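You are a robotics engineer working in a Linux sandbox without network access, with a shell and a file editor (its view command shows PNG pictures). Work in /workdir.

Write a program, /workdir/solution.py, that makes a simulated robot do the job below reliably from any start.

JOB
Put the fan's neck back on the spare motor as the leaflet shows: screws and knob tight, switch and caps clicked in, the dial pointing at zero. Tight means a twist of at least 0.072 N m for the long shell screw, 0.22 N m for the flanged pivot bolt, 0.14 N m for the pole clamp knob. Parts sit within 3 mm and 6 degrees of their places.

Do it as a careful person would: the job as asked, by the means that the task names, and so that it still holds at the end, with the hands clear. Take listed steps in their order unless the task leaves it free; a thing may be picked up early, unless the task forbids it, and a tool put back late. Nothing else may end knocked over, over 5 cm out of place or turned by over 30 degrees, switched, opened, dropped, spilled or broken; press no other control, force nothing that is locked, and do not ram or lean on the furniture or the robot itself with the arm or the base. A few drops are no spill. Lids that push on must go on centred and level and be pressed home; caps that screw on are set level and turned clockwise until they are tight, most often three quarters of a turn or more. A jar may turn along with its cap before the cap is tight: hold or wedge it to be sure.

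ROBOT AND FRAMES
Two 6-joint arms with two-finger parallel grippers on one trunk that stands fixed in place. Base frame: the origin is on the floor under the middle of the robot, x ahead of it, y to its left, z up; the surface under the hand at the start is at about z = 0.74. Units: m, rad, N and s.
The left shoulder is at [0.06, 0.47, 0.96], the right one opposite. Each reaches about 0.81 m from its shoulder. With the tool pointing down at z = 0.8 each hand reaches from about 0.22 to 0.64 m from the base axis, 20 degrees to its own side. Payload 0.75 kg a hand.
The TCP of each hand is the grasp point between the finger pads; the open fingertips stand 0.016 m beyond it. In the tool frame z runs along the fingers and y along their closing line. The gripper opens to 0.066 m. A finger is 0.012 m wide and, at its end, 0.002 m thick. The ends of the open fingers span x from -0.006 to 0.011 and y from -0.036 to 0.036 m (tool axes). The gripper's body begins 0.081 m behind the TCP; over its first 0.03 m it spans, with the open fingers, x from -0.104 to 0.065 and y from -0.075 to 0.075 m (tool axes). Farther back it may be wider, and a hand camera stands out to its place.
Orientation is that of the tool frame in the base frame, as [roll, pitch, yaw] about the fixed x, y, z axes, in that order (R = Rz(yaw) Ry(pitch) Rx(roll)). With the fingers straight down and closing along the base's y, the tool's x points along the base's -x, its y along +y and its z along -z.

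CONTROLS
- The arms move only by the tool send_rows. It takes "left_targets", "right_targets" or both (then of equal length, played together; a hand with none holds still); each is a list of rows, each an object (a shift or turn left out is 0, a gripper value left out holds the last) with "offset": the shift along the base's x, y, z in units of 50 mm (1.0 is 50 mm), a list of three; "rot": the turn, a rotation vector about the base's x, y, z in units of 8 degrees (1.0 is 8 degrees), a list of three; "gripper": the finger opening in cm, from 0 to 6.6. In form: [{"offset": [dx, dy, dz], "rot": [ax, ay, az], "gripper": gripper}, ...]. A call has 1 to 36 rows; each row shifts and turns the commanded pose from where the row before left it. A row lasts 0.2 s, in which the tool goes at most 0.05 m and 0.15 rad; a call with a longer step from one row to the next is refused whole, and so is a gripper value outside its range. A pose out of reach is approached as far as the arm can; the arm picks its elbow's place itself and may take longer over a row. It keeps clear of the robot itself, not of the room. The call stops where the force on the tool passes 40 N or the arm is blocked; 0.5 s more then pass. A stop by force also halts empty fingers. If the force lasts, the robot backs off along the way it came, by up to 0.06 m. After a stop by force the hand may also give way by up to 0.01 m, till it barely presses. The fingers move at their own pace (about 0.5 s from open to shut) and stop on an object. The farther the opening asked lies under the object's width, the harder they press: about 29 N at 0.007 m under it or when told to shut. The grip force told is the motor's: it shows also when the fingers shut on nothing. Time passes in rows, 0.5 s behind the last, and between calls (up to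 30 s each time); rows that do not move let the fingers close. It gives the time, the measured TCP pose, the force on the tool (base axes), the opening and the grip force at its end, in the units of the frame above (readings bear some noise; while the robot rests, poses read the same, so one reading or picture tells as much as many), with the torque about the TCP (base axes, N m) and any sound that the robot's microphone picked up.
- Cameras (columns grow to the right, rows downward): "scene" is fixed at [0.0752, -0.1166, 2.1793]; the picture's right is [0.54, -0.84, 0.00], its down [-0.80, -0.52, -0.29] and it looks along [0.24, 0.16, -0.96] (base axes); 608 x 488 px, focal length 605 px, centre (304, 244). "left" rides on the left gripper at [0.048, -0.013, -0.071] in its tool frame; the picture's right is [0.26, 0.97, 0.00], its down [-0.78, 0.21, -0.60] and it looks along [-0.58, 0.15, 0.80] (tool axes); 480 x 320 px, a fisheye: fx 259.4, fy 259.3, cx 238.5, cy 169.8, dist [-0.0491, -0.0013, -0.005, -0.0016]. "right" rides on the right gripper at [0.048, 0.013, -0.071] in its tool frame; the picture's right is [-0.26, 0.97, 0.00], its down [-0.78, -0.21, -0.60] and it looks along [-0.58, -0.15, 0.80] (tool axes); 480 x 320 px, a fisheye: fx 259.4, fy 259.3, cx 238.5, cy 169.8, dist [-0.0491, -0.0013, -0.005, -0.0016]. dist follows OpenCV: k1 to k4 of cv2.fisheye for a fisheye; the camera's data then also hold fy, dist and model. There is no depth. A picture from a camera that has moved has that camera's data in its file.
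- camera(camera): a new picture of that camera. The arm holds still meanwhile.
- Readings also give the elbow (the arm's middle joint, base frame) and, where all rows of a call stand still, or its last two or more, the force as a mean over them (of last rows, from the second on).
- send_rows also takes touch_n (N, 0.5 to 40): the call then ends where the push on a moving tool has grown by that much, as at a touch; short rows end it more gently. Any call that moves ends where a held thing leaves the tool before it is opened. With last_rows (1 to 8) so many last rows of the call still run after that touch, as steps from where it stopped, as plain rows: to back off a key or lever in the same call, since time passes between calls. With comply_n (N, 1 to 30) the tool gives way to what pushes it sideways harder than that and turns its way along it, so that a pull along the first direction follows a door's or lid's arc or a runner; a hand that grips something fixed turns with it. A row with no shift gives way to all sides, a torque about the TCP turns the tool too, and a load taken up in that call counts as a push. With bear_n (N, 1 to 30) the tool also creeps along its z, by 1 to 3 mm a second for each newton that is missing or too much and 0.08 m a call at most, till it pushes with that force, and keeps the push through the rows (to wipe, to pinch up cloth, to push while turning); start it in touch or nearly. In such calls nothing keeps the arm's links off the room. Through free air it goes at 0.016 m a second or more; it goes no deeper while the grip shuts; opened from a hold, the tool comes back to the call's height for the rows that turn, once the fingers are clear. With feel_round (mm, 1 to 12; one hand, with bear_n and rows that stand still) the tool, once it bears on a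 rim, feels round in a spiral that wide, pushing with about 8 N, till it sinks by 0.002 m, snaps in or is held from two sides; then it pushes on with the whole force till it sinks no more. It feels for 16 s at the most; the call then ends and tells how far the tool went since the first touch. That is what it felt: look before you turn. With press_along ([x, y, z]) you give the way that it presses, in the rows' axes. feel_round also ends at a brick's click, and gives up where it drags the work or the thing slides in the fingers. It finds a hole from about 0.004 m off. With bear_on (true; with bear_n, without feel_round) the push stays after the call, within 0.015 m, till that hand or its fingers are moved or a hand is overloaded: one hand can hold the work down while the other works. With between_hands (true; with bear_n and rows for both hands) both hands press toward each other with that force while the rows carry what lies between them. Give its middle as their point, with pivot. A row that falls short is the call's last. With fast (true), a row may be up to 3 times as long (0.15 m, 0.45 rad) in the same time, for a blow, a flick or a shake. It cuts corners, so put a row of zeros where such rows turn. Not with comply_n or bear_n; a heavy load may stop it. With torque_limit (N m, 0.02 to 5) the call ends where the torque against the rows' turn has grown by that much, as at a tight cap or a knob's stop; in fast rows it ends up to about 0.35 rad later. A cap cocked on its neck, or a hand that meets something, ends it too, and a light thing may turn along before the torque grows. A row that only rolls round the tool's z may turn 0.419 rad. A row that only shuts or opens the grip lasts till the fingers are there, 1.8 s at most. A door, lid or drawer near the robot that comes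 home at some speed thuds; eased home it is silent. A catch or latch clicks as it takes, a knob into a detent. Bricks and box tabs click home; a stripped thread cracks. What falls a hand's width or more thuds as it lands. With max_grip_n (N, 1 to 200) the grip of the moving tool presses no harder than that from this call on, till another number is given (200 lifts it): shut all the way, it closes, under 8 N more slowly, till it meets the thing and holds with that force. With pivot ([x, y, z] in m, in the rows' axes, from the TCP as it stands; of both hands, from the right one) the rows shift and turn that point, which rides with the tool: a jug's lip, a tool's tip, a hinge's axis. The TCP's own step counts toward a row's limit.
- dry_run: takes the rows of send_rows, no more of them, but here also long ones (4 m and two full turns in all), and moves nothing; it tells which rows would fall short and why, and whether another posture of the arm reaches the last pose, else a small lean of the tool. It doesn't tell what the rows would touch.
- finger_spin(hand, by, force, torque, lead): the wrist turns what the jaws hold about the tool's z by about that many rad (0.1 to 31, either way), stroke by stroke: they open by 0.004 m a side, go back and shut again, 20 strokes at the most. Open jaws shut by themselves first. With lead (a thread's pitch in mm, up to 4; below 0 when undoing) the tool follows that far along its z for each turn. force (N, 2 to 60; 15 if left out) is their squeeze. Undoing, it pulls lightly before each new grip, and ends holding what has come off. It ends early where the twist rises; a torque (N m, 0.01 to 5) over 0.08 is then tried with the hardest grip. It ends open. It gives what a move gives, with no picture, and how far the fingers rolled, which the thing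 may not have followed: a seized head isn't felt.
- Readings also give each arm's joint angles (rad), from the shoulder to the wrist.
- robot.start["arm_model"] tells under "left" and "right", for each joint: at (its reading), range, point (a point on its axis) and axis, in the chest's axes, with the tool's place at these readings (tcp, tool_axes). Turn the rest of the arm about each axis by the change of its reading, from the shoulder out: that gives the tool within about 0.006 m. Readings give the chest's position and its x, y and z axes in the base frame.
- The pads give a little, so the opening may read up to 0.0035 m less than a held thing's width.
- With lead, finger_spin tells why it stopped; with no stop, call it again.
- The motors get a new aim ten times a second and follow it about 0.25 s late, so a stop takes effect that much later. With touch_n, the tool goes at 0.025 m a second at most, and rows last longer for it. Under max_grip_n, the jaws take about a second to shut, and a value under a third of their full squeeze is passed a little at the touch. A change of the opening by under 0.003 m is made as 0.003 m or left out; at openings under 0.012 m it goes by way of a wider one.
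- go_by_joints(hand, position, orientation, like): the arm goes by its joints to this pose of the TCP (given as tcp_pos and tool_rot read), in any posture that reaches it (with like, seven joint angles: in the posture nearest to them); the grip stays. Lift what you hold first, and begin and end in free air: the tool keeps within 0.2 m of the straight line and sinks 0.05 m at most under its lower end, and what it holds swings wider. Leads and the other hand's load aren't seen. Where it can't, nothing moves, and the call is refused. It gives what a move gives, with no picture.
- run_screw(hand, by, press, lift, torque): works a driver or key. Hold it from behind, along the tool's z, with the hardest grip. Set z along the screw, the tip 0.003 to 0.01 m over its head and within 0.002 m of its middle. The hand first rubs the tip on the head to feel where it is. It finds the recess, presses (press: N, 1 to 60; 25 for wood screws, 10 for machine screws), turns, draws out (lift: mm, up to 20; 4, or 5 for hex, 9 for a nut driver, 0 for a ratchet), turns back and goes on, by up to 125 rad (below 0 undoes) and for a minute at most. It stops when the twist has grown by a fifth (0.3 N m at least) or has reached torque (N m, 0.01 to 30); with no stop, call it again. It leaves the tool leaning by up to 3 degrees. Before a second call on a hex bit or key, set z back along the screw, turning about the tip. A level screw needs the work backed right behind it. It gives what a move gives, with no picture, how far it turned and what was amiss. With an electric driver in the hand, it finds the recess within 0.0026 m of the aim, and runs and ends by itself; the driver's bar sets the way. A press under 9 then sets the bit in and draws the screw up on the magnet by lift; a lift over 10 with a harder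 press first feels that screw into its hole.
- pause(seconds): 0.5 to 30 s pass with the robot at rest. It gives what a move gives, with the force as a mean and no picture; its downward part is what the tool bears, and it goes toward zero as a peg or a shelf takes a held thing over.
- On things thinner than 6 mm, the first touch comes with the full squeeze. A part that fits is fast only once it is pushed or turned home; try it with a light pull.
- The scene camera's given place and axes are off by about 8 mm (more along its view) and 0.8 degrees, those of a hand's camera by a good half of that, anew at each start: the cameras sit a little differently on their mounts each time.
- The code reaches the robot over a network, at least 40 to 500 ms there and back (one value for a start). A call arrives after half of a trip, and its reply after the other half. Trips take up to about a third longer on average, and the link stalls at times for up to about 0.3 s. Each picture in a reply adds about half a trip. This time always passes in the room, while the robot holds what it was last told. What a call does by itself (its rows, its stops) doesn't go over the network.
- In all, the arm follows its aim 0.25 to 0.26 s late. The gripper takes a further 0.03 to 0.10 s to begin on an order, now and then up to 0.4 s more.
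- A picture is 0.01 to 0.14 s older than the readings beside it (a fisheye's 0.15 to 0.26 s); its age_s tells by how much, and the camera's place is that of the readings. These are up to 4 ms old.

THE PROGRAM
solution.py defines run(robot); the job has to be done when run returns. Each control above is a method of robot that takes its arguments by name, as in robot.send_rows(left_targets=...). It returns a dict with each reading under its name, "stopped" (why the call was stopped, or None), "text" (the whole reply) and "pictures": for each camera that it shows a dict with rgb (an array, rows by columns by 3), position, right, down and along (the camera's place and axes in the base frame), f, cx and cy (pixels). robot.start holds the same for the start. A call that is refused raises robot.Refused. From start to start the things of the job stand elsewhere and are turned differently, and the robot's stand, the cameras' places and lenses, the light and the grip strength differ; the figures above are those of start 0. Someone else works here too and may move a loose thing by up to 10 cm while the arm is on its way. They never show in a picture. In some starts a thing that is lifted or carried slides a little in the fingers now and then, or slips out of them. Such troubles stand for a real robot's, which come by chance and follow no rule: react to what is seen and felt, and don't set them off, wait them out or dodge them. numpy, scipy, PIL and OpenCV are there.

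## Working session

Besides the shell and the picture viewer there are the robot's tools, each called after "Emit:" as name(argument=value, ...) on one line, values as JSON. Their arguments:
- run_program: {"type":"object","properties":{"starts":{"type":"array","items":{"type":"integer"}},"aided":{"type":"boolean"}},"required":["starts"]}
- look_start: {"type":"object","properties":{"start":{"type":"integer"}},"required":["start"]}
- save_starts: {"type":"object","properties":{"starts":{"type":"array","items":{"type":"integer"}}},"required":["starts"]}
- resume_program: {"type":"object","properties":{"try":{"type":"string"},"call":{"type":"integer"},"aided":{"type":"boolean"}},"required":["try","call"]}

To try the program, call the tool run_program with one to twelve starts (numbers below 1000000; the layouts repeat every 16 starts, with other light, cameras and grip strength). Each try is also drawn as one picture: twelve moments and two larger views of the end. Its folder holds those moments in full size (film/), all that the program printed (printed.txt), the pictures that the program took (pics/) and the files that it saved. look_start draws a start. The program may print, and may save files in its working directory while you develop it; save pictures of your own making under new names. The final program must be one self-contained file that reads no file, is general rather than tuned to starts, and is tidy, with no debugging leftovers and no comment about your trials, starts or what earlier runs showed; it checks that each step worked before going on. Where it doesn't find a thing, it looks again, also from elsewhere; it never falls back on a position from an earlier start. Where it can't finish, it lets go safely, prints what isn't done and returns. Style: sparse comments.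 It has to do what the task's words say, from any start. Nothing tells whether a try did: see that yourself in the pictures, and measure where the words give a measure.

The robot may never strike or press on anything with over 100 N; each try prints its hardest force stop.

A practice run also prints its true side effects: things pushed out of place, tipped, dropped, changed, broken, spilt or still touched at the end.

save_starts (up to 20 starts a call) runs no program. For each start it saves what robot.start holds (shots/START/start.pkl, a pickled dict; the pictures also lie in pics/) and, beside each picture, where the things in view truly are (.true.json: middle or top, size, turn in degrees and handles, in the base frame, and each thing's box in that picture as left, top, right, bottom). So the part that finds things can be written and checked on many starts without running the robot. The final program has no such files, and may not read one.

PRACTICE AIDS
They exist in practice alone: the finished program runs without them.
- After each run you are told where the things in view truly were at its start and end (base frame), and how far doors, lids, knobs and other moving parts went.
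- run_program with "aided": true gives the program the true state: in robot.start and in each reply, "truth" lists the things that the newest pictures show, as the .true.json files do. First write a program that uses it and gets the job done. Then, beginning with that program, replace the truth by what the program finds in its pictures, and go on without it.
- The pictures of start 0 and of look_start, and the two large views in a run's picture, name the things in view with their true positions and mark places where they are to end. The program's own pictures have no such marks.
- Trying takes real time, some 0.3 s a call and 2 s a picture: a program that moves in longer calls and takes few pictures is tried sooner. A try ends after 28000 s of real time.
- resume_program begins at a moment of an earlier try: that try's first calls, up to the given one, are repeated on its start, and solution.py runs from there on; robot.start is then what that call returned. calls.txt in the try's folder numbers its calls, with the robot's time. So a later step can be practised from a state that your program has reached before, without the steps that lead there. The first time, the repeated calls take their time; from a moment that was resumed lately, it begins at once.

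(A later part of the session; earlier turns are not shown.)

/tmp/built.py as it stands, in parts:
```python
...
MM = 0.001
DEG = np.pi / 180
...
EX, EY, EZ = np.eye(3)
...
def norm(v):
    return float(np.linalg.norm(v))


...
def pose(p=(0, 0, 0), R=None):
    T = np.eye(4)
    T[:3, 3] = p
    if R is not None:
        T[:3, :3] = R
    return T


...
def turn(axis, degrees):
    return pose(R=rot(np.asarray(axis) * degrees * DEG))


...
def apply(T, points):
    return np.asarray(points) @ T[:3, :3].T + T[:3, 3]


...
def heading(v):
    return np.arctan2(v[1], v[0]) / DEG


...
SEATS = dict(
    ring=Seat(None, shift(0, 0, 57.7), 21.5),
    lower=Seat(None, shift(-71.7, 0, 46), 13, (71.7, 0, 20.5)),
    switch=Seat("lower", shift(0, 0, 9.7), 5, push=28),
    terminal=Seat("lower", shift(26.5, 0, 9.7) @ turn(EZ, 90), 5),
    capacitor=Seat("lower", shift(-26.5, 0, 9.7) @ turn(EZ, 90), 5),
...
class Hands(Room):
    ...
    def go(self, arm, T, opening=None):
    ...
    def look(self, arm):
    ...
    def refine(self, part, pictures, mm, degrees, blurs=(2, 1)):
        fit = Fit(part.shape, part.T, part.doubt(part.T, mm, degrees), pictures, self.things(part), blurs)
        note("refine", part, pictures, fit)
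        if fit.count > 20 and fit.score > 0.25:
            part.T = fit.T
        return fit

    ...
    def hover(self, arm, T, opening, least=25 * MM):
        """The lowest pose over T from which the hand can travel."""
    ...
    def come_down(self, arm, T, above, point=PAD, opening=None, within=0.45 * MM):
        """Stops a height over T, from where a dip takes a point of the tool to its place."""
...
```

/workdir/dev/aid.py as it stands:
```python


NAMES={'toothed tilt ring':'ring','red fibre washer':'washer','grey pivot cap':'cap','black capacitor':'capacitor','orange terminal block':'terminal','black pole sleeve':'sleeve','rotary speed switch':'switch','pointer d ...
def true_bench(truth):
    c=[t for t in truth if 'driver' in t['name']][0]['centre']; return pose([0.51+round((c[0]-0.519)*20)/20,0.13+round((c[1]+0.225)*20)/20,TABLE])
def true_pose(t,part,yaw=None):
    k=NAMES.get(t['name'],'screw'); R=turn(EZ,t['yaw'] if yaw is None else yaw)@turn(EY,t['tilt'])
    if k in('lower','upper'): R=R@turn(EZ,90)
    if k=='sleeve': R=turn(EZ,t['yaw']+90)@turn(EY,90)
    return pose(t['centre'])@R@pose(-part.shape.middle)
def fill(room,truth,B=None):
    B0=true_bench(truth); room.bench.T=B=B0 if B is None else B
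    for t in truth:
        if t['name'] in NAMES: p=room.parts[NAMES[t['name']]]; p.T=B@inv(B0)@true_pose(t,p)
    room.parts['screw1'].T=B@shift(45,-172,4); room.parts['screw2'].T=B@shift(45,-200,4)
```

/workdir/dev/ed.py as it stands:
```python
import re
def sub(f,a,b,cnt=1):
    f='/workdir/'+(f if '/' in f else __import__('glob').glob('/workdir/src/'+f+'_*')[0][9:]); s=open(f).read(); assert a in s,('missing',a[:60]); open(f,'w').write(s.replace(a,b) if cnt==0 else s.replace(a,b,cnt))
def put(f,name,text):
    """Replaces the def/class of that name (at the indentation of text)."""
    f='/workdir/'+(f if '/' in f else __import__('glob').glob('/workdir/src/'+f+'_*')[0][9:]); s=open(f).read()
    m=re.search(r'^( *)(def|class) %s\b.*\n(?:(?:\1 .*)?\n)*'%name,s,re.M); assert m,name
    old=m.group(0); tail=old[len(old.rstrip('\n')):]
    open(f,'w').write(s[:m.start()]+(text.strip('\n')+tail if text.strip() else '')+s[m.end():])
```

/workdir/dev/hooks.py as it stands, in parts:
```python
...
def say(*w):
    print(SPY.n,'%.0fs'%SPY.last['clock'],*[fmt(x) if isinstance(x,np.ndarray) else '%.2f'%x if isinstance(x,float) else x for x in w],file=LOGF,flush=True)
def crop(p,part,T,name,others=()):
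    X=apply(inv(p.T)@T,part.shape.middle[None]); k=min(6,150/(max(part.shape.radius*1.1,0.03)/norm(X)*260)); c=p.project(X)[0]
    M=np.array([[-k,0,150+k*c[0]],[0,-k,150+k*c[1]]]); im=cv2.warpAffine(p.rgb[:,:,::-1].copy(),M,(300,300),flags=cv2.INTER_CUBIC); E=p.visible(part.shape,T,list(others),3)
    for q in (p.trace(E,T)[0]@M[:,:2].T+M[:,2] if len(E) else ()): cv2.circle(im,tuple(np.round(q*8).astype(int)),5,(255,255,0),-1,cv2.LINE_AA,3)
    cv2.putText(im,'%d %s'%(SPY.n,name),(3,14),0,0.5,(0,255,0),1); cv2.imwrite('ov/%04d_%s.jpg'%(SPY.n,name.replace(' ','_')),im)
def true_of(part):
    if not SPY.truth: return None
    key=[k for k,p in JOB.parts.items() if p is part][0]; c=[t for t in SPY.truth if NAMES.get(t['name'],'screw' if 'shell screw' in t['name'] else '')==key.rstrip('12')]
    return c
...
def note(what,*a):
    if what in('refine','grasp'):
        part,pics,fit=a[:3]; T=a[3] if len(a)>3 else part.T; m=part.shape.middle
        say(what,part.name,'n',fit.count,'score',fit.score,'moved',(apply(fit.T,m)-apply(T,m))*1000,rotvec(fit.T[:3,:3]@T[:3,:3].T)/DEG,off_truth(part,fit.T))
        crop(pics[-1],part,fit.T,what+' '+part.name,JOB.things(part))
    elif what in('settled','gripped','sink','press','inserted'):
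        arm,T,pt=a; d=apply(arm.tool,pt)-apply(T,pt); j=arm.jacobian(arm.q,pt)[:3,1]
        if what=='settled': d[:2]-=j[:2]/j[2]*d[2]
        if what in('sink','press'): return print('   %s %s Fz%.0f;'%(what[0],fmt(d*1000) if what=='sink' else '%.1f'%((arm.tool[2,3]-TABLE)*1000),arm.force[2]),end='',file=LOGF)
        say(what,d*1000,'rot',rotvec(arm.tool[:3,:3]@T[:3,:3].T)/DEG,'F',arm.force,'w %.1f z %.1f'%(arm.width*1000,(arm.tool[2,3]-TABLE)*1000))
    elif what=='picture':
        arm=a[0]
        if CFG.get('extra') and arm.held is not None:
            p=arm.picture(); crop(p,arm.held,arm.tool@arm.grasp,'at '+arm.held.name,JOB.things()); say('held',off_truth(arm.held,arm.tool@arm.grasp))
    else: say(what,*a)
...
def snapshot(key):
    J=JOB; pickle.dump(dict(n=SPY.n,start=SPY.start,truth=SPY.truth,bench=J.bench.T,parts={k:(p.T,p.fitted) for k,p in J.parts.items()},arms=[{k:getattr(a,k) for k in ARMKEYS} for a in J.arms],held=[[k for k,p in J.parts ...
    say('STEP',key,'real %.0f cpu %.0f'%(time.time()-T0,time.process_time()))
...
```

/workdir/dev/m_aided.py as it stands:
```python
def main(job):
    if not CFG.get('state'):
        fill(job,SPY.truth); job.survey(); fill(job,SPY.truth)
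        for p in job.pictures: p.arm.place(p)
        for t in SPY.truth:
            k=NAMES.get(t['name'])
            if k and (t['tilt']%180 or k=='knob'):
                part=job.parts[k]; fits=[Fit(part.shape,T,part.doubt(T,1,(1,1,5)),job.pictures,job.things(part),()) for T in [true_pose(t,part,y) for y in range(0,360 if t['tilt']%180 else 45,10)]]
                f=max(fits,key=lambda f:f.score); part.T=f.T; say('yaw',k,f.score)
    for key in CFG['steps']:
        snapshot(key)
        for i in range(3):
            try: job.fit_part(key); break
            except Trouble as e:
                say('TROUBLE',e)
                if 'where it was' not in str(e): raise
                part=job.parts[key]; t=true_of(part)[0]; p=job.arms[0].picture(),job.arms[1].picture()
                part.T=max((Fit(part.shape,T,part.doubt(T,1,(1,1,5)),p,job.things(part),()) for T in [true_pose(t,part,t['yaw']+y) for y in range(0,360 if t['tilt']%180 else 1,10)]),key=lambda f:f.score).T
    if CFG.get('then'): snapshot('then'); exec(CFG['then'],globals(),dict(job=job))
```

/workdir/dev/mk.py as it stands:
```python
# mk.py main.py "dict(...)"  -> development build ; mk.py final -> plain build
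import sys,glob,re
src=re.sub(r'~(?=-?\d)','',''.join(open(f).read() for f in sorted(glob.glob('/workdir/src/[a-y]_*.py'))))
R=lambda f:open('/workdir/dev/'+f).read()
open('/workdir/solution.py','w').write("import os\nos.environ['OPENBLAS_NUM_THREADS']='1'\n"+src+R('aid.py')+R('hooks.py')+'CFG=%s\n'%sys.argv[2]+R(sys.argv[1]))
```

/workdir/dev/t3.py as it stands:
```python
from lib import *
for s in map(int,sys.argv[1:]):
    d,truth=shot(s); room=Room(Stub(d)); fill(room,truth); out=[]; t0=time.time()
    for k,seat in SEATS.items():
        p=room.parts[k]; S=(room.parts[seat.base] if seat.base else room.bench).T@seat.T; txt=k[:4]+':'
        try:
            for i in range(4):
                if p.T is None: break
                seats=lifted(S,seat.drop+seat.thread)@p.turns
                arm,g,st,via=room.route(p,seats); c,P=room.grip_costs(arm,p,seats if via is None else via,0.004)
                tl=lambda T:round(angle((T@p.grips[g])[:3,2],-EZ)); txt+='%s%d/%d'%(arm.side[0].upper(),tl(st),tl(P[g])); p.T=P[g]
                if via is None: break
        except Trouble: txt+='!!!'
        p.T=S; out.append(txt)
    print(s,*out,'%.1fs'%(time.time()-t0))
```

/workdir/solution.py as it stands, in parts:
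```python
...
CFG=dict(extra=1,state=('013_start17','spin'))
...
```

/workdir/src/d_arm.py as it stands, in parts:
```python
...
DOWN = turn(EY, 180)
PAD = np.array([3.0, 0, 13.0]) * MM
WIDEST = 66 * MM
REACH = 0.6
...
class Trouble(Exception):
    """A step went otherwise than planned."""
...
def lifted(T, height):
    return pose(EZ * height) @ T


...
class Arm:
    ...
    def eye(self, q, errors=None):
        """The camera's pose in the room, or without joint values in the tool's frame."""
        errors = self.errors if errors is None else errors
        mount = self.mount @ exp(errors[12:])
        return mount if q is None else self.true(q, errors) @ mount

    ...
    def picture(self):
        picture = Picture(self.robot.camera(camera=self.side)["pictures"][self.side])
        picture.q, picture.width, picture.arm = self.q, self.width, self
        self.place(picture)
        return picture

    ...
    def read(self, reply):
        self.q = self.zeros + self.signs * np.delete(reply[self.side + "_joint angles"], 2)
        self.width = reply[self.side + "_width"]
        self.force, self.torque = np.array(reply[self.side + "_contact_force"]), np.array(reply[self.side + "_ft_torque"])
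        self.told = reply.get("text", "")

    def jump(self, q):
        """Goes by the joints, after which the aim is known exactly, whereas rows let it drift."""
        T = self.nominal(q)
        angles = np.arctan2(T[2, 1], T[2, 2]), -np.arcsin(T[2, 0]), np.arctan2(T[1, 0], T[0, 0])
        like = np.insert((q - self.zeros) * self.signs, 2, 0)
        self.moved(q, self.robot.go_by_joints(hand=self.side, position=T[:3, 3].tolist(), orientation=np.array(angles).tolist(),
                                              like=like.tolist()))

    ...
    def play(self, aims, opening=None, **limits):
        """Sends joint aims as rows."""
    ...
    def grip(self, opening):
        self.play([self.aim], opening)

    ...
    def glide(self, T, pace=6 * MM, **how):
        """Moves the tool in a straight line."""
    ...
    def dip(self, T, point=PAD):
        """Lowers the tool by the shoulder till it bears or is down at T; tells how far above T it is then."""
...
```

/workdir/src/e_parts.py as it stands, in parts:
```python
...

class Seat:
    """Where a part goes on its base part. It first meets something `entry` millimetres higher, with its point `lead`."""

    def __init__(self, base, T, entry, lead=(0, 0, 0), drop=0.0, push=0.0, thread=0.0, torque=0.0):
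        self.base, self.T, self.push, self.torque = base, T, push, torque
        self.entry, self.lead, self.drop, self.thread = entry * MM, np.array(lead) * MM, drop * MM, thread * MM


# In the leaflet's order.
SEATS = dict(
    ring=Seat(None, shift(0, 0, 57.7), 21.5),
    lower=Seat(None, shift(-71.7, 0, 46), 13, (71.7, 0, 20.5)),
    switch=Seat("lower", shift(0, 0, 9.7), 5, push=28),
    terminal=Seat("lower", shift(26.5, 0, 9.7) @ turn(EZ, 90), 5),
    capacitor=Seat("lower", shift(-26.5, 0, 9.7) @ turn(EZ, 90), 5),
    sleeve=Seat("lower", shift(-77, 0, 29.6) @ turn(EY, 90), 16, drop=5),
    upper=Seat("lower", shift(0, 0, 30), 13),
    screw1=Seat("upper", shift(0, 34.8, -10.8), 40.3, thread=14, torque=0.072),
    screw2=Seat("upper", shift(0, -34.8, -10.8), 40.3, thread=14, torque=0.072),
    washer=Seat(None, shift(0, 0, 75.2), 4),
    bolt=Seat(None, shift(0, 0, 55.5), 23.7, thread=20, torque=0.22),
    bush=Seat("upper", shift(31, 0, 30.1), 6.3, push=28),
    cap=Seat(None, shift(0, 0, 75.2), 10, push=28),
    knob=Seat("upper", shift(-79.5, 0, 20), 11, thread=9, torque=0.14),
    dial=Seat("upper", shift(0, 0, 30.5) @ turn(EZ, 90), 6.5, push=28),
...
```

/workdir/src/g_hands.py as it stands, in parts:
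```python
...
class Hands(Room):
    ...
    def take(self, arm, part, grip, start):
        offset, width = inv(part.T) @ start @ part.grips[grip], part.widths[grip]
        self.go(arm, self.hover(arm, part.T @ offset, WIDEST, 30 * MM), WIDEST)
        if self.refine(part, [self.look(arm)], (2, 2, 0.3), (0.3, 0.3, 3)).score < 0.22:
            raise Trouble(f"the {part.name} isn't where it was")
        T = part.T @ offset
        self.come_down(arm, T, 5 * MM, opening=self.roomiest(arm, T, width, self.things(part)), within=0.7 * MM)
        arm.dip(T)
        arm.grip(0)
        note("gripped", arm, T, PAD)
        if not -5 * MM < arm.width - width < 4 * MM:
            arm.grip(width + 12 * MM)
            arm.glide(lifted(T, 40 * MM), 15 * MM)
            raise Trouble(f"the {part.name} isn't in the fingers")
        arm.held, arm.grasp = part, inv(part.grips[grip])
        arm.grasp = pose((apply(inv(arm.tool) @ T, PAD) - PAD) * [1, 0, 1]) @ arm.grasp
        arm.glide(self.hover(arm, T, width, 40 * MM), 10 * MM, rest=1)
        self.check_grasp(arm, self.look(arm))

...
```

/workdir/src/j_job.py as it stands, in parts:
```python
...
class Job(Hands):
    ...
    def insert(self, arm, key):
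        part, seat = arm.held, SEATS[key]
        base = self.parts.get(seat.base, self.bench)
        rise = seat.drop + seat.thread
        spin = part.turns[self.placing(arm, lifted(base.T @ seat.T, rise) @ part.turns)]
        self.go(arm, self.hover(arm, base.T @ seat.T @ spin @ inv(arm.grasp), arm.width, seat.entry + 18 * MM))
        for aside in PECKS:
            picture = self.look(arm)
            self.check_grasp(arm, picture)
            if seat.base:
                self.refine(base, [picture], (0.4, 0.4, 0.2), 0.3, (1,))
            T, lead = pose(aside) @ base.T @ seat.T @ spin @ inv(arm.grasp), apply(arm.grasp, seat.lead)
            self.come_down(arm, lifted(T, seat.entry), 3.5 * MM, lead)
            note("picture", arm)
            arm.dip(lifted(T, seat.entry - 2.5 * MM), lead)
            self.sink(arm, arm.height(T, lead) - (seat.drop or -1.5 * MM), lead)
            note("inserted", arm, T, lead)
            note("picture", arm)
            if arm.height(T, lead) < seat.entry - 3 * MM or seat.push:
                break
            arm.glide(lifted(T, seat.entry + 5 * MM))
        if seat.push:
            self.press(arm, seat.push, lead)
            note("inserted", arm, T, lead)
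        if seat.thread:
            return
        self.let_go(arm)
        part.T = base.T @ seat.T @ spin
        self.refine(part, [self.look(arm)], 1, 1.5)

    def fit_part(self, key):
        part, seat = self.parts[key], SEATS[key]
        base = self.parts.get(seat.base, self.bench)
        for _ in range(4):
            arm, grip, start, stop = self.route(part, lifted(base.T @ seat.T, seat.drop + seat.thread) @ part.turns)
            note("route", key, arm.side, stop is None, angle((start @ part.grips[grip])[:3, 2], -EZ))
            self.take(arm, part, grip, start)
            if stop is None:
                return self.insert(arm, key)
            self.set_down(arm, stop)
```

```bash
cd /workdir/dev; cut -c1-200 ../runs/014_start17/log.txt | grep -v '^right_\|^chest'; head -5 ../runs/013_start17/calls.txt; tail -3 ../runs/013_start17/calls.txt
```

```text
   s -0.3,-0.1,3.1 Fz4;   s -0.2,-0.2,2.1 Fz4;   s 0.1,-0.4,1.7 Fz5;   s -0.2,-0.1,1.7 Fz4;   s -0.5,0.1,1.0 Fz5;   s 0.0,-0.3,1.5 Fz6;   s 0.0,-0.3,1.5 Fz9;560 753s gripped 0.0,-0.3,1.5 rot -0.3,-0.3
561 754s gripped 0.2,-0.5,2.1 rot -0.3,-0.3,109.4 F -8.4,6.4,6.4 w 7.6 z 122.5
562 757s clock: 757.3
left_tcp_pos: [0.4378, 0.1687, 0.8625]
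left_tool_rot: [3.135, 0.018, -1.316]
left_contact_force: [-6.1, 5.1, 6.6]
left_mean force: [-6.36, 4.97, 6.6]
left_ft_torque: [-0.18, -0.19, 0.03]
left_width: 0.0076
left_finger_force: 33.3
left_joint angles: [0.675, 0.567, 0.0, 1.41, -0.005, 1.182, 2.503]
left_elbow: [0.2252, 0.338, 1.1809]
left joints allow a turn about the tool's z of: [5.411, -0.524]
head pan, tilt: [0.339, 0.969]
564 765s q5 -2.504 lag 4.0 w 7.6 Fz 7.7 grip 32.7 3.0,1.0,6.0 [([0.438, 0.165, 0.828], 55.0)] 0.4,-0.6,1.6
567 776s q5 -2.403 lag 3.0 w 7.6 Fz 10.1 grip 33.4 0.0,2.0,0.0 [([0.438, 0.165, 0.827], 49.0)] 0.6,-0.8,1.6
570 786s q5 -2.303 lag 3.0 w 7.6 Fz 7.9 grip 33.3 5.0,2.0,-1.0 [([0.438, 0.165, 0.827], 43.0)] 0.8,-1.0,1.9
573 797s q5 -2.204 lag 4.0 w 7.6 Fz 8.0 grip 33.2 4.0,5.0,5.0 [([0.438, 0.165, 0.827], 37.0)] 1.1,-0.7,1.9
576 808s q5 -2.102 lag 2.0 w 7.6 Fz 7.7 grip 32.9 7.0,6.0,3.0 [([0.438, 0.165, 0.827], 31.0)] 1.1,-0.7,1.9
579 818s q5 -2.006 lag 6.0 w 7.6 Fz 8.5 grip 32.5 6.0,4.0,4.0 [([0.438, 0.165, 0.827], 26.0)] 1.1,-0.7,1.6
582 829s q5 -1.907 lag 7.0 w 7.6 Fz 9.7 grip 33.4 5.0,5.0,5.0 [([0.438, 0.165, 0.827], 20.0)] 1.1,-0.7,1.6
585 840s q5 -1.806 lag 6.0 w 7.6 Fz 8.4 grip 32.8 7.0,3.0,4.0 [([0.438, 0.165, 0.827], 14.0)] 1.5,-1.0,1.6
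588 850s q5 -1.710 lag 10.0 w 7.6 Fz 9.4 grip 32.8 4.0,7.0,4.0 [([0.438, 0.165, 0.827], 9.0)] 1.7,-0.7,1.6
591 861s q5 -1.603 lag 3.0 w 7.6 Fz 9.5 grip 33.5 4.0,5.0,6.0 [([0.438, 0.165, 0.827], 3.0)] 1.5,-0.9,2.1
594 872s q5 -1.509 lag 9.0 w 7.6 Fz 9.8 grip 33.2 3.0,7.0,8.0 [([0.438, 0.165, 0.827], -3.0)] 1.8,-0.6,1.5
597 883s q5 -1.409 lag 9.0 w 7.6 Fz 7.6 grip 33.0 10.0,13.0,11.0 [([0.438, 0.166, 0.827], -8.0)] 1.4,-0.3,1.6
600 893s q5 -1.308 lag 8.0 w 7.6 Fz 7.8 grip 32.7 7.0,5.0,7.0 [([0.438, 0.166, 0.827], -12.0)] 1.7,-0.5,1.9
603 904s q5 -1.209 lag 9.0 w 7.6 Fz 9.0 grip 33.0 8.0,6.0,6.0 [([0.438, 0.166, 0.827], -12.0)] 1.7,-0.0,1.6
606 915s q5 -1.102 lag 2.0 w 7.2 Fz 8.0 grip 33.1 9.0,4.0,5.0 [([0.438, 0.166, 0.827], -12.0)] 1.7,-0.0,2.1
609 926s q5 -1.001 lag 1.0 w 7.4 Fz 9.6 grip 32.4 9.0,7.0,4.0 [([0.438, 0.166, 0.827], -12.0)] 1.5,-0.9,2.1
612 936s q5 -0.905 lag 5.0 w 7.2 Fz 9.9 grip 33.1 4.0,7.0,7.0 [([0.438, 0.166, 0.827], -13.0)] 1.4,-0.3,1.5
615 947s q5 -0.811 lag 11.0 w 7.2 Fz 7.6 grip 32.7 10.0,6.0,8.0 [([0.438, 0.166, 0.827], -14.0)] 1.4,-0.3,1.9
618 958s q5 -0.846 lag -4.0 w 7.2 Fz 8.0 grip 32.9 -2.0,-1.0,-3.0 [([0.438, 0.166, 0.827], -14.0)] 1.8,-0.6,1.5
621 968s q5 -0.896 lag -4.0 w 7.2 Fz 9.2 grip 33.0 -6.0,-1.0,-1.0 [([0.438, 0.166, 0.827], -13.0)] 1.9,-0.7,2.5
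624 979s q5 -0.947 lag -3.0 w 7.4 Fz 9.8 grip 32.7 0.0,-5.0,-3.0 [([0.438, 0.166, 0.827], -12.0)] 1.7,-0.6,1.9
627 990s q5 -0.996 lag -4.0 w 7.4 Fz 9.8 grip 32.7 -7.0,-6.0,-3.0 [([0.438, 0.166, 0.827], -11.0)] 1.4,-0.4,1.7
627 990s clock: 989.8
left_tcp_pos: [0.439, 0.1685, 0.8624]
left_tool_rot: [3.129, 0.002, -2.826]
left_contact_force: [2.3, -0.7, 9.8]
left_mean force: [1.92, -1.36, 9.52]
left_ft_torque: [0.1, 0.12, -0.03]
left_width: 0.0074
left_finger_force: 32.7
left_joint angles: [0.675, 0.565, 0.0, 1.415, -0.009, 1.171, 0.995]
left_elbow: [0.2251, 0.3379, 1.181]
head pan, tilt: [0.339, 0.969]
628 990s [([0.438, 0.166, 0.827], -11.0)] [([0.409, 0.131, 0.834], -89.0)]
628 990s STEP end real 589 cpu 1
1 1.9 s go_by_joints
2 3.7 s go_by_joints
3 6.9 s send_rows
4 7.2 s camera
5 10.9 s send_rows
560 758.0 s send_rows
561 760.7 s send_rows
562 761.9 s send_rows
```

```bash
cd /workdir/dev; export OMP_NUM_THREADS=1 OPENBLAS_NUM_THREADS=1
cat > m_x.py <<'E'
def tr(name):
    return [(t['centre'][2],t['yaw']) for t in SPY.truth if name in t['name'] and t['centre'][1]>0]
def main(job):
    a=job.arms[0]; s=job.parts['screw1']; u=job.parts['upper']; pad=np.array([0,0,15.4*MM]); SPY.n=552
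    T=pose(apply(u.T,[0,.0348,.0295]))@DOWN@pose(-pad); a.aim[5]=-2.6
    a.grip(0.013); a.dip(lifted(T,0.9*MM),pad); note('gripped',a,T,pad); home=a.aim.copy()
    def trial(limit,step,n,shut=True,q0=-2.6):
        a.jump(np.r_[home[:5],q0])
        if shut: a.grip(0)
        w=a.width; st='-'
        try: a.play([a.aim+np.eye(6)[5]*step*k for k in range(1,n+1)],torque_limit=limit)
        except Trouble: st='STOP'
        say('lim',limit,'step',step,st,'rolled %.2f w %.1f>%.1f Fz %.1f Tz %.2f'%(a.q[5]-q0,w*1000,a.width*1000,a.force[2],a.torque[2]),tr('shell screw'),tr('upper'),(apply(a.tool,pad)-apply(T,pad))*1000)
        if shut: a.grip(0.013)
    for lim in (.02,.04): trial(lim,.3,4,False)
    trial(.02,.1,5)
    for lim in (.04,.06,.08,.1,.13,.16,.2): trial(lim,.1,14 if lim<.05 else 7)
    for lim in (.08,.1,.13,.16,.2,.25): trial(lim,.4,2)
    p=a.picture(); crop(p,s,s.T,'spin')
    for lim in (.04,.06,.08,.1,.13,.16): trial(lim,-.1,5,q0=-2)
    a.jump(np.r_[home[:5],0.]); a.read(SPY.finger_spin(hand='left',by=3,force=25,torque=0.1,lead=0.8)); say(tr('shell screw'))
E
python mk.py m_x.py "dict(extra=1,state=('013_start17','spin'))"
```

```text
(no output)
```

Emit:
resume_program(try="013_start17", call=552, aided=true)

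```text
start 17: the program ran to its end; ended at 957 s after 95 calls; force stops 0; side effects: none; picture: runs/015_start17/film.png
truly, at the start (base frame, m): toothed tilt ring middle [0.448, -0.105, 0.744], turned -165.0 degrees; lower neck shell middle [0.401, 0.296, 0.757], turned -85.0 degrees; black capacitor middle [0.558, 0.041, 0.755], turned 132.0 degrees; orange terminal block middle [0.471, 0.212, 0.752], turned 23.0 degrees; black pole sleeve middle [0.307, 0.102, 0.756], turned -17.0 degrees; upper neck shell middle [0.347, 0.461, 0.758], turned 145.0 degrees; red fibre washer middle [0.292, -0.098, 0.742], turned -89.0 degrees; rotary speed switch middle [0.479, -0.04, 0.771], turned -48.0 degrees; long shell screw middle [0.555, -0.07, 0.766], turned -90.0 degrees; flanged pivot bolt middle [0.35, -0.188, 0.747], turned -29.0 degrees; grey pivot cap middle [0.451, -0.181, 0.747], turned 92.0 degrees; pointer dial middle [0.366, -0.121, 0.751], turned -176.0 degrees; rubber cord bush middle [0.457, 0.025, 0.749], turned -122.0 degrees; pole clamp knob middle [0.592, -0.212, 0.753], turned -6.0 degrees; yellow cross screwdriver middle [0.519, -0.225, 0.848], turned 83.0 degrees; leaflet middle [0.663, 0.468, 0.873], turned -89.0 degrees
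truly, at the end (base frame, m): toothed tilt ring middle [0.511, 0.13, 0.802], turned -86.0 degrees; lower neck shell middle [0.429, 0.13, 0.803], turned -90.0 degrees; upper neck shell middle [0.409, 0.129, 0.834], turned -90.0 degrees; red fibre washer middle [0.292, -0.098, 0.742], turned -89.0 degrees; rotary speed switch middle [0.438, 0.13, 0.827], turned 0.0 degrees; long shell screw middle [0.438, 0.165, 0.827], turned -13.0 degrees; flanged pivot bolt middle [0.35, -0.188, 0.747], turned -29.0 degrees; grey pivot cap middle [0.451, -0.181, 0.747], turned 92.0 degrees; pointer dial middle [0.389, -0.066, 0.751], turned -178.0 degrees; rubber cord bush middle [0.457, 0.025, 0.749], turned -122.0 degrees; pole clamp knob middle [0.592, -0.212, 0.753], turned -6.0 degrees; new propeller middle [0.368, -0.616, 0.757], turned -40.0 degrees; yellow cross screwdriver middle [0.519, -0.225, 0.848], turned 83.0 degrees; leaflet middle [0.663, 0.468, 0.873], turned -89.0 degrees; black guard pin middle [0.392, -0.81, 0.876], turned -90.0 degrees
```

```bash
cd /workdir/dev; cut -c1-200 ../runs/015_start17/log.txt | grep -v 'torque grew'
```

```text
   s -0.3,-0.1,2.2 Fz4;   s -0.2,-0.2,1.2 Fz5;   s 0.2,-0.5,1.2 Fz4;   s 0.3,-0.5,0.8 Fz6;   s -0.2,-0.1,0.8 Fz3;   s 0.0,-0.3,1.0 Fz6;   s 0.0,-0.3,1.0 Fz8;560 753s gripped 0.0,-0.3,1.9 rot -0.5,-0.3
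562 756s lim 0.02 step 0.30 STOP rolled 0.50 w 13.4>13.4 Fz -0.2 Tz -0.04 [(0.828, 59.0)] [(0.834, -91.0)] 1.2,0.4,1.5
564 760s lim 0.04 step 0.30 - rolled 1.20 w 13.6>13.6 Fz 6.3 Tz 0.06 [(0.828, 60.0)] [(0.834, -91.0)] 3.3,1.9,0.9
567 765s lim 0.02 step 0.10 STOP rolled 0.46 w 8.0>8.0 Fz -0.2 Tz -0.04 [(0.828, 36.0)] [(0.834, -89.0)] 0.2,-1.0,0.9
571 773s lim 0.04 step 0.10 STOP rolled 0.52 w 7.8>7.8 Fz -1.1 Tz -0.10 [(0.827, 7.0)] [(0.834, -89.0)] 0.8,-0.3,0.9
575 778s lim 0.06 step 0.10 STOP rolled 0.34 w 7.8>7.8 Fz 0.1 Tz -0.12 [(0.827, -15.0)] [(0.834, -89.0)] 1.0,-0.0,0.9
579 784s lim 0.08 step 0.10 STOP rolled 0.38 w 7.6>7.8 Fz -1.0 Tz -0.12 [(0.827, -15.0)] [(0.834, -89.0)] 0.3,-0.4,0.7
583 792s lim 0.10 step 0.10 - rolled 0.69 w 7.6>8.0 Fz 7.5 Tz 0.14 [(0.827, -20.0)] [(0.834, -89.0)] 1.4,-0.0,0.7
587 800s lim 0.13 step 0.10 - rolled 0.69 w 7.4>7.6 Fz 7.2 Tz 0.09 [(0.827, -21.0)] [(0.834, -90.0)] 1.7,0.2,1.9
591 809s lim 0.16 step 0.10 - rolled 0.69 w 7.6>8.0 Fz 5.0 Tz 0.15 [(0.827, -22.0)] [(0.834, -89.0)] 1.1,0.1,0.9
595 816s lim 0.20 step 0.10 - rolled 0.69 w 8.0>8.0 Fz 6.1 Tz 0.13 [(0.827, -24.0)] [(0.834, -89.0)] 1.5,0.4,1.6
599 823s lim 0.08 step 0.40 - rolled 0.79 w 7.6>7.6 Fz 8.0 Tz 0.07 [(0.827, -24.0)] [(0.834, -90.0)] 2.4,0.9,1.6
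603 829s lim 0.10 step 0.40 - rolled 0.79 w 8.0>8.0 Fz 5.2 Tz 0.10 [(0.827, -26.0)] [(0.834, -89.0)] 2.0,-0.0,0.7
607 835s lim 0.13 step 0.40 - rolled 0.78 w 8.0>8.0 Fz 5.7 Tz 0.09 [(0.827, -28.0)] [(0.834, -90.0)] 1.9,0.6,1.1
611 841s lim 0.16 step 0.40 - rolled 0.79 w 8.0>8.0 Fz 6.0 Tz 0.04 [(0.827, -28.0)] [(0.835, -90.0)] 2.5,2.1,1.1
615 847s lim 0.20 step 0.40 - rolled 0.79 w 8.0>8.0 Fz 5.7 Tz 0.06 [(0.827, -29.0)] [(0.834, -89.0)] 2.3,2.2,0.5
619 853s lim 0.25 step 0.40 - rolled 0.79 w 8.0>7.6 Fz 6.2 Tz 0.13 [(0.827, -54.0)] [(0.834, -89.0)] 2.6,0.8,1.1
624 860s lim 0.04 step -0.10 STOP rolled -0.28 w 7.6>7.8 Fz 0.5 Tz -0.01 [(0.827, -39.0)] [(0.834, -89.0)] 0.8,0.9,1.1
628 866s lim 0.06 step -0.10 STOP rolled -0.26 w 7.6>7.6 Fz 0.8 Tz 0.01 [(0.827, -25.0)] [(0.834, -89.0)] 0.7,2.2,1.1
632 872s lim 0.08 step -0.10 - rolled -0.49 w 7.8>7.8 Fz 8.8 Tz -0.11 [(0.827, -1.0)] [(0.834, -89.0)] -0.2,1.0,1.6
636 878s lim 0.10 step -0.10 - rolled -0.49 w 7.8>7.8 Fz 12.3 Tz -0.06 [(0.827, 27.0)] [(0.834, -89.0)] -0.2,1.7,1.1
640 885s lim 0.13 step -0.10 - rolled -0.50 w 8.0>8.0 Fz 11.5 Tz 0.00 [(0.827, 56.0)] [(0.834, -89.0)] 0.0,2.1,1.1
644 892s lim 0.16 step -0.10 - rolled -0.49 w 7.8>7.8 Fz 10.8 Tz -0.06 [(0.828, 84.0)] [(0.834, -90.0)] -0.8,1.4,1.1
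647 957s TEXT fingers rolled: 2.653 strokes: 4
647 957s [(0.827, -13.0)]
647 957s STEP end real 393 cpu 1
```

```bash
cd /workdir/dev; export OMP_NUM_THREADS=1 OPENBLAS_NUM_THREADS=1
cat > m_x.py <<'E'
def tr(name):
    return [t['yaw'] for t in SPY.truth if name in t['name'] and t['centre'][1]>0][0]
def main(job):
    a=job.arms[0]; s=job.parts['screw1']; u=job.parts['upper']; pad=np.array([0,0,15.4*MM]); SPY.n=552
    T=pose(apply(u.T,[0,.0348,.0295]))@DOWN@pose(-pad); a.aim[5]=-2.6
    a.grip(0.013); a.dip(lifted(T,1.2*MM),pad); note('gripped',a,T,pad); home=a.aim.copy(); D=[]
    for way,n,q0 in ((1,45,-2.6),(1,45,-2.6),(1,45,-1),(-1,90,0.)):
        a.jump(np.r_[home[:5],q0]); a.grip(0); R=[]
        for i in range(n):
            try: a.play([a.aim+np.eye(6)[5]*way*0.016*k for k in range(1,3)])
            except Trouble: break
            R.append([a.q[5]/DEG,tr('shell screw')-tr('upper')-90,a.torque[2]*100,(a.aim[5]-a.q[5])*1000,a.width*1000,a.force[2],*((apply(a.tool,pad)-apply(T,pad))*1000)])
        R=np.array(R); D.append(R)
        for i in range(0,len(R),9): say(R[i:i+9].mean(0),'  T',' '.join('%d'%round(x) for x in R[i:i+9,2]))
        a.grip(0.013)
    pickle.dump(D,open('D.pkl','wb'))
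E
python mk.py m_x.py "dict(extra=1,state=('013_start17','spin'))"
```

```text
(no output)
```

Emit:
resume_program(try="013_start17", call=552, aided=true)

```text
start 17: the program ran to its end; ended at 1036 s after 242 calls; force stops 0; side effects: none; picture: runs/016_start17/film.png
truly, at the start (base frame, m): toothed tilt ring middle [0.448, -0.105, 0.744], turned -165.0 degrees; lower neck shell middle [0.401, 0.296, 0.757], turned -85.0 degrees; black capacitor middle [0.558, 0.041, 0.755], turned 132.0 degrees; orange terminal block middle [0.471, 0.212, 0.752], turned 23.0 degrees; black pole sleeve middle [0.307, 0.102, 0.756], turned -17.0 degrees; upper neck shell middle [0.347, 0.461, 0.758], turned 145.0 degrees; red fibre washer middle [0.292, -0.098, 0.742], turned -89.0 degrees; rotary speed switch middle [0.479, -0.04, 0.771], turned -48.0 degrees; long shell screw middle [0.555, -0.07, 0.766], turned -90.0 degrees; flanged pivot bolt middle [0.35, -0.188, 0.747], turned -29.0 degrees; grey pivot cap middle [0.451, -0.181, 0.747], turned 92.0 degrees; pointer dial middle [0.366, -0.121, 0.751], turned -176.0 degrees; rubber cord bush middle [0.457, 0.025, 0.749], turned -122.0 degrees; pole clamp knob middle [0.592, -0.212, 0.753], turned -6.0 degrees; yellow cross screwdriver middle [0.519, -0.225, 0.848], turned 83.0 degrees; leaflet middle [0.663, 0.468, 0.873], turned -89.0 degrees
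truly, at the end (base frame, m): toothed tilt ring middle [0.51, 0.13, 0.802], turned -86.0 degrees; lower neck shell middle [0.429, 0.13, 0.803], turned -89.0 degrees; upper neck shell middle [0.409, 0.13, 0.834], turned -89.0 degrees; red fibre washer middle [0.292, -0.098, 0.742], turned -89.0 degrees; rotary speed switch middle [0.438, 0.13, 0.827], turned 1.0 degrees; long shell screw middle [0.437, 0.165, 0.828], turned 96.0 degrees; long shell screw middle [0.555, -0.07, 0.766], turned -90.0 degrees; flanged pivot bolt middle [0.35, -0.188, 0.747], turned -29.0 degrees; grey pivot cap middle [0.451, -0.181, 0.747], turned 92.0 degrees; pointer dial middle [0.389, -0.066, 0.751], turned -178.0 degrees; rubber cord bush middle [0.457, 0.025, 0.749], turned -122.0 degrees; pole clamp knob middle [0.592, -0.212, 0.753], turned -6.0 degrees; new propeller middle [0.368, -0.616, 0.757], turned -40.0 degrees; yellow cross screwdriver middle [0.519, -0.225, 0.848], turned 83.0 degrees; leaflet middle [0.663, 0.468, 0.873], turned -89.0 degrees; black guard pin middle [0.392, -0.81, 0.876], turned -90.0 degrees
```

```bash
cd /workdir/dev; cut -c1-200 ../runs/016_start17/log.txt
```

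```text
   s -0.3,-0.1,1.9 Fz3;   s -0.3,-0.1,1.9 Fz4;   s -0.2,-0.2,0.9 Fz4;   s 0.3,-0.5,0.5 Fz6;557 750s gripped 0.3,-0.5,1.7 rot -0.6,-0.3,109.5 F -1.1,1.1,5.5 w 13.4 z 122.1
604 806s -140.0,51.2,1.7,4.0,7.6,4.4,0.4,-0.5,1.8   T 0 6 -5 6 3 -3 4 -1 5
604 806s -123.4,34.0,3.7,2.6,7.6,6.1,0.6,-0.4,2.1   T -1 5 5 5 5 7 6 3 -2
604 806s -107.1,16.8,2.8,4.7,7.4,6.0,0.8,-0.4,1.9   T -4 -4 6 -1 5 4 5 6 8
604 806s -90.7,1.0,4.2,6.6,7.4,5.4,1.3,-0.2,1.7   T -2 0 2 11 4 12 2 5 4
604 806s -74.5,-10.8,8.1,12.0,7.6,4.1,1.5,-0.0,1.6   T 4 13 12 11 5 7 7 6 8
652 865s -140.5,-12.9,12.8,12.4,7.3,7.0,0.6,-0.6,1.8   T 11 11 5 12 18 16 12 14 16
652 865s -123.9,-16.0,9.6,10.7,7.5,6.2,1.0,-0.3,1.9   T 7 14 11 7 9 11 10 9 8
652 865s -107.4,-17.3,9.0,10.2,7.6,5.5,1.3,0.1,1.6   T 9 10 13 5 12 7 12 3 10
652 865s -90.7,-17.9,7.0,7.8,7.3,5.3,1.5,-0.2,1.9   T 4 9 4 10 -1 10 7 9 11
652 865s -74.5,-19.2,11.3,11.4,7.4,5.2,1.9,-0.3,1.6   T 10 9 9 9 15 13 13 12 12
700 923s -48.6,-20.7,5.9,7.7,7.3,4.5,1.2,-0.6,1.8   T 9 3 3 4 5 7 13 4 5
700 923s -32.4,-22.4,11.0,13.9,7.4,4.6,1.1,-0.5,1.9   T 7 15 19 10 12 4 6 15 11
700 923s -15.5,-24.0,3.7,7.1,7.6,6.5,1.3,-0.7,1.5   T 7 5 -1 3 3 6 3 2 5
700 923s 1.0,-24.6,6.3,6.9,7.4,6.0,0.9,-0.6,1.6   T 8 8 6 7 10 7 2 3 6
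700 923s 17.2,-25.3,10.8,12.1,7.3,5.2,1.2,-0.3,1.9   T 8 3 11 7 12 14 17 9 16
793 1034s -8.5,-24.7,-9.2,-12.0,7.6,6.6,0.0,-1.7,1.8   T -15 -3 -6 -7 -7 -10 -11 -12 -12
793 1034s -24.9,-21.8,-9.0,-12.6,7.6,5.7,-0.0,-2.2,2.1   T -7 -13 -13 -11 -2 -11 -8 -3 -13
793 1034s -41.6,-19.8,-8.4,-9.1,7.3,6.1,-0.1,-2.0,1.6   T -9 -14 0 -10 -5 -8 -9 -6 -15
793 1034s -58.0,-15.0,-12.4,-11.8,7.4,5.1,-0.2,-2.2,1.5   T -16 -14 -14 -12 -13 -8 -19 -8 -8
793 1034s -74.9,-0.3,-4.4,-4.4,7.4,6.5,-0.1,-2.1,1.9   T -8 -5 -3 -1 -1 -1 -6 -9 -6
793 1034s -91.6,17.4,-0.7,-0.4,7.4,6.8,-0.0,-2.3,1.9   T 3 -2 -7 3 5 -7 1 -2 0
793 1034s -108.3,36.0,-1.4,3.0,7.4,6.0,0.2,-1.9,1.7   T -2 6 -6 1 -2 -2 -6 -6 4
793 1034s -124.9,53.8,-1.7,4.1,7.4,6.0,0.2,-1.6,1.6   T -7 0 -5 0 -9 0 3 2 1
793 1034s -141.5,70.7,-3.9,6.0,7.4,5.3,0.4,-1.8,1.9   T -7 -6 0 0 -6 -4 -2 -5 -5
793 1034s -158.1,87.6,-3.1,8.1,7.4,5.9,0.5,-1.9,2.2   T 3 -8 4 -3 -9 -7 2 -2 -8
794 1036s STEP end real 537 cpu 2
```

```bash
cd /workdir/dev; export OMP_NUM_THREADS=1 OPENBLAS_NUM_THREADS=1
python - <<'E'
from ed import *
sub('d','WIDEST = 66','TIP = np.array([0, 0, 15.4]) * MM\nWIDEST = 66')
put('e','Seat','''
class Seat:
    """Where a part goes on its base part. It first meets something `entry` millimetres higher, with its point `lead`."""

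    def __init__(self, base, T, entry, lead=(0, 0, 0), drop=0.0, push=0.0, thread=None):
        self.base, self.T, self.push, self.thread = base, T, push, thread
        self.entry, self.lead, self.drop = entry * MM, np.array(lead) * MM, drop * MM


class Thread:
    """The twist that a fastener needs, how fast it may be run in, and at what height and width the fingertips turn it."""

    def __init__(self, torque, pace, height, width):
        self.torque, self.pace, self.height, self.width = torque, pace, height * MM, width * MM
''')
sub('e','thread=14, torque=0.072','drop=5, thread=Thread(0.072, 0.2, 40.8, 8.2)',0)
sub('e','thread=20, torque=0.22','drop=5, thread=Thread(0.22, 0.15, 24.0, 20.8)')
sub('e','thread=9, torque=0.14','drop=5, thread=Thread(0.14, 0.07, 18.0, 30.5)')
sub('j','seat.drop + seat.thread','seat.drop',0)
sub('dev/t3.py','seat.drop+seat.thread','seat.drop')
sub('j','''        if seat.thread:
            return
''','')
sub('j','''        self.refine(part, [self.look(arm)], 1, 1.5)
''','''        if seat.thread:
            return self.tighten(arm, key)
        self.refine(part, [self.look(arm)], 1, 1.5)

    def stance(self, arm, point):
        return pose(point) @ turn(EZ, heading(point - arm.shoulder)) @ DOWN @ pose(-TIP)

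    def tighten(self, arm, key):
        part, seat = self.parts[key], SEATS[key]
        base, thread = self.parts.get(seat.base, self.bench), seat.thread
        self.go(arm, lifted(self.stance(arm, apply(part.T, EZ * thread.height)), 28 * MM), WIDEST)
        picture = self.look(arm)
        if seat.base:
            self.refine(base, [picture], (0.7, 0.7, 0.1), 0.3)
        part.T = base.T @ seat.T
        T, opening = self.stance(arm, apply(part.T, EZ * thread.height)), thread.width + 6 * MM
        self.come_down(arm, T, 12 * MM, TIP, opening)
        self.come_down(arm, T, 3 * MM, TIP, opening)
        arm.dip(T, TIP)
        note("snapshot", "turn_" + key)
        home, roll = arm.aim, np.eye(6)[5]
        for _ in range(12):
            arm.jump(np.r_[home[:5], -2.6])
            arm.grip(0)
            try:
                arm.play([arm.aim + roll * a for a in np.arange(thread.pace, 5.21, thread.pace)], torque_limit=0.06)
                note("stroke", arm, part, T)
                arm.grip(opening)
                continue
            except Trouble:
                note("stroke", arm, part, T)
                arm.grip(opening)
            for _ in range(3):
                arm.jump(np.r_[home[:5], -0.3])
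                arm.grip(0)
                twists = []
                while len(twists) < 14 and sum(twists[-4:]) < 4 * 1.3 * thread.torque:
                    arm.play([arm.aim + roll * 0.025, arm.aim + roll * 0.05])
                    twists.append(arm.torque[2] - 0.03)
                note("stroke", arm, part, T, np.array(twists) * 100)
                arm.grip(opening)
                if sum(twists[-4:]) >= 4 * 1.3 * thread.torque:
                    arm.glide(lifted(T, 35 * MM))
                    return
                if np.mean(twists) < 0.3 * thread.torque:
                    break
        raise Trouble(f"the {part.name} doesn't get tight")
''')
sub('g','''        arm.glide(self.hover(arm, T, width, 40 * MM), 10 * MM, rest=1)''','''        if "screw" in part.name:
            for height in (3, 7, 12, 18, 25):
                arm.glide(lifted(T, height * MM), 1.2 * MM, free=False)
                note("gripped", arm, T, PAD)
        arm.glide(self.hover(arm, T, width, 40 * MM), 10 * MM, rest=1)''')
sub('dev/hooks.py',"    elif what=='picture':","""    elif what=='snapshot': snapshot(a[0])
    elif what=='stroke':
        arm,part,T=a[:3]; c=true_of(part); t=min(c,key=lambda t:norm(part.T[:3,3]-t['centre'])) if c else {}
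        say(what,'q5 %.2f w %.1f Fz %.0f'%(arm.q[5],arm.width*1000,arm.force[2]),(apply(arm.tool,TIP)-apply(T,TIP))*1000,t.get('centre'),t.get('yaw'),*[' '.join('%d'%round(x) for x in v) for v in a[3:]])
    elif what=='picture':""")
sub('dev/m_aided.py',"    for key in CFG['steps']:","    if CFG.get('first'): exec(CFG['first'],globals(),dict(job=job))\n    for key in CFG['steps']:")
E
python mk.py m_aided.py "dict(extra=1,state=('011_start17','end'),first='a=job.arms[0];job.let_go(a);job.parts[\"screw1\"].T=job.parts[\"upper\"].T@SEATS[\"screw1\"].T;job.tighten(a,\"screw1\")',steps=['screw2','washer','bolt','bush','cap','knob','dial'])"
```

```text
(no output)
```

Emit:
resume_program(try="011_start17", call=483, aided=true)

```text
start 17: the program ran to its end; ended at 1037 s after 286 calls; force stops 0; side effects: neck upper is still touched; picture: runs/017_start17/film.png
truly, at the start (base frame, m): toothed tilt ring middle [0.448, -0.105, 0.744], turned -165.0 degrees; lower neck shell middle [0.401, 0.296, 0.757], turned -85.0 degrees; black capacitor middle [0.558, 0.041, 0.755], turned 132.0 degrees; orange terminal block middle [0.471, 0.212, 0.752], turned 23.0 degrees; black pole sleeve middle [0.307, 0.102, 0.756], turned -17.0 degrees; upper neck shell middle [0.347, 0.461, 0.758], turned 145.0 degrees; red fibre washer middle [0.292, -0.098, 0.742], turned -89.0 degrees; rotary speed switch middle [0.479, -0.04, 0.771], turned -48.0 degrees; long shell screw middle [0.555, -0.07, 0.766], turned -90.0 degrees; flanged pivot bolt middle [0.35, -0.188, 0.747], turned -29.0 degrees; grey pivot cap middle [0.451, -0.181, 0.747], turned 92.0 degrees; pointer dial middle [0.366, -0.121, 0.751], turned -176.0 degrees; rubber cord bush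 middle [0.457, 0.025, 0.749], turned -122.0 degrees; pole clamp knob middle [0.592, -0.212, 0.753], turned -6.0 degrees; yellow cross screwdriver middle [0.519, -0.225, 0.848], turned 83.0 degrees; leaflet middle [0.663, 0.468, 0.873], turned -89.0 degrees
truly, at the end (base frame, m): toothed tilt ring middle [0.511, 0.13, 0.802], turned -85.0 degrees; lower neck shell middle [0.429, 0.131, 0.803], turned -90.0 degrees; upper neck shell middle [0.408, 0.13, 0.834], turned -90.0 degrees; red fibre washer middle [0.292, -0.098, 0.742], turned -89.0 degrees; rotary speed switch middle [0.437, 0.131, 0.827], turned 0.0 degrees; long shell screw middle [0.437, 0.166, 0.828], turned 92.0 degrees; flanged pivot bolt middle [0.35, -0.188, 0.747], turned -29.0 degrees; grey pivot cap middle [0.451, -0.181, 0.747], turned 92.0 degrees; pointer dial middle [0.389, -0.066, 0.751], turned -178.0 degrees; pole clamp knob middle [0.592, -0.212, 0.753], turned -6.0 degrees; new propeller middle [0.368, -0.616, 0.757], turned -40.0 degrees; yellow cross screwdriver middle [0.519, -0.225, 0.848], turned 83.0 degrees; leaflet middle [0.663, 0.468, 0.873], turned -89.0 degrees; black guard pin middle [0.392, -0.81, 0.876], turned -90.0 degrees
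^
  File "<string>", line 1, in <module>
  File "solution.py", line 1354, in tighten
    raise Trouble(f"the {part.name} doesn't get tight")
<run_path>.Trouble: the left shell screw doesn't get tight
```

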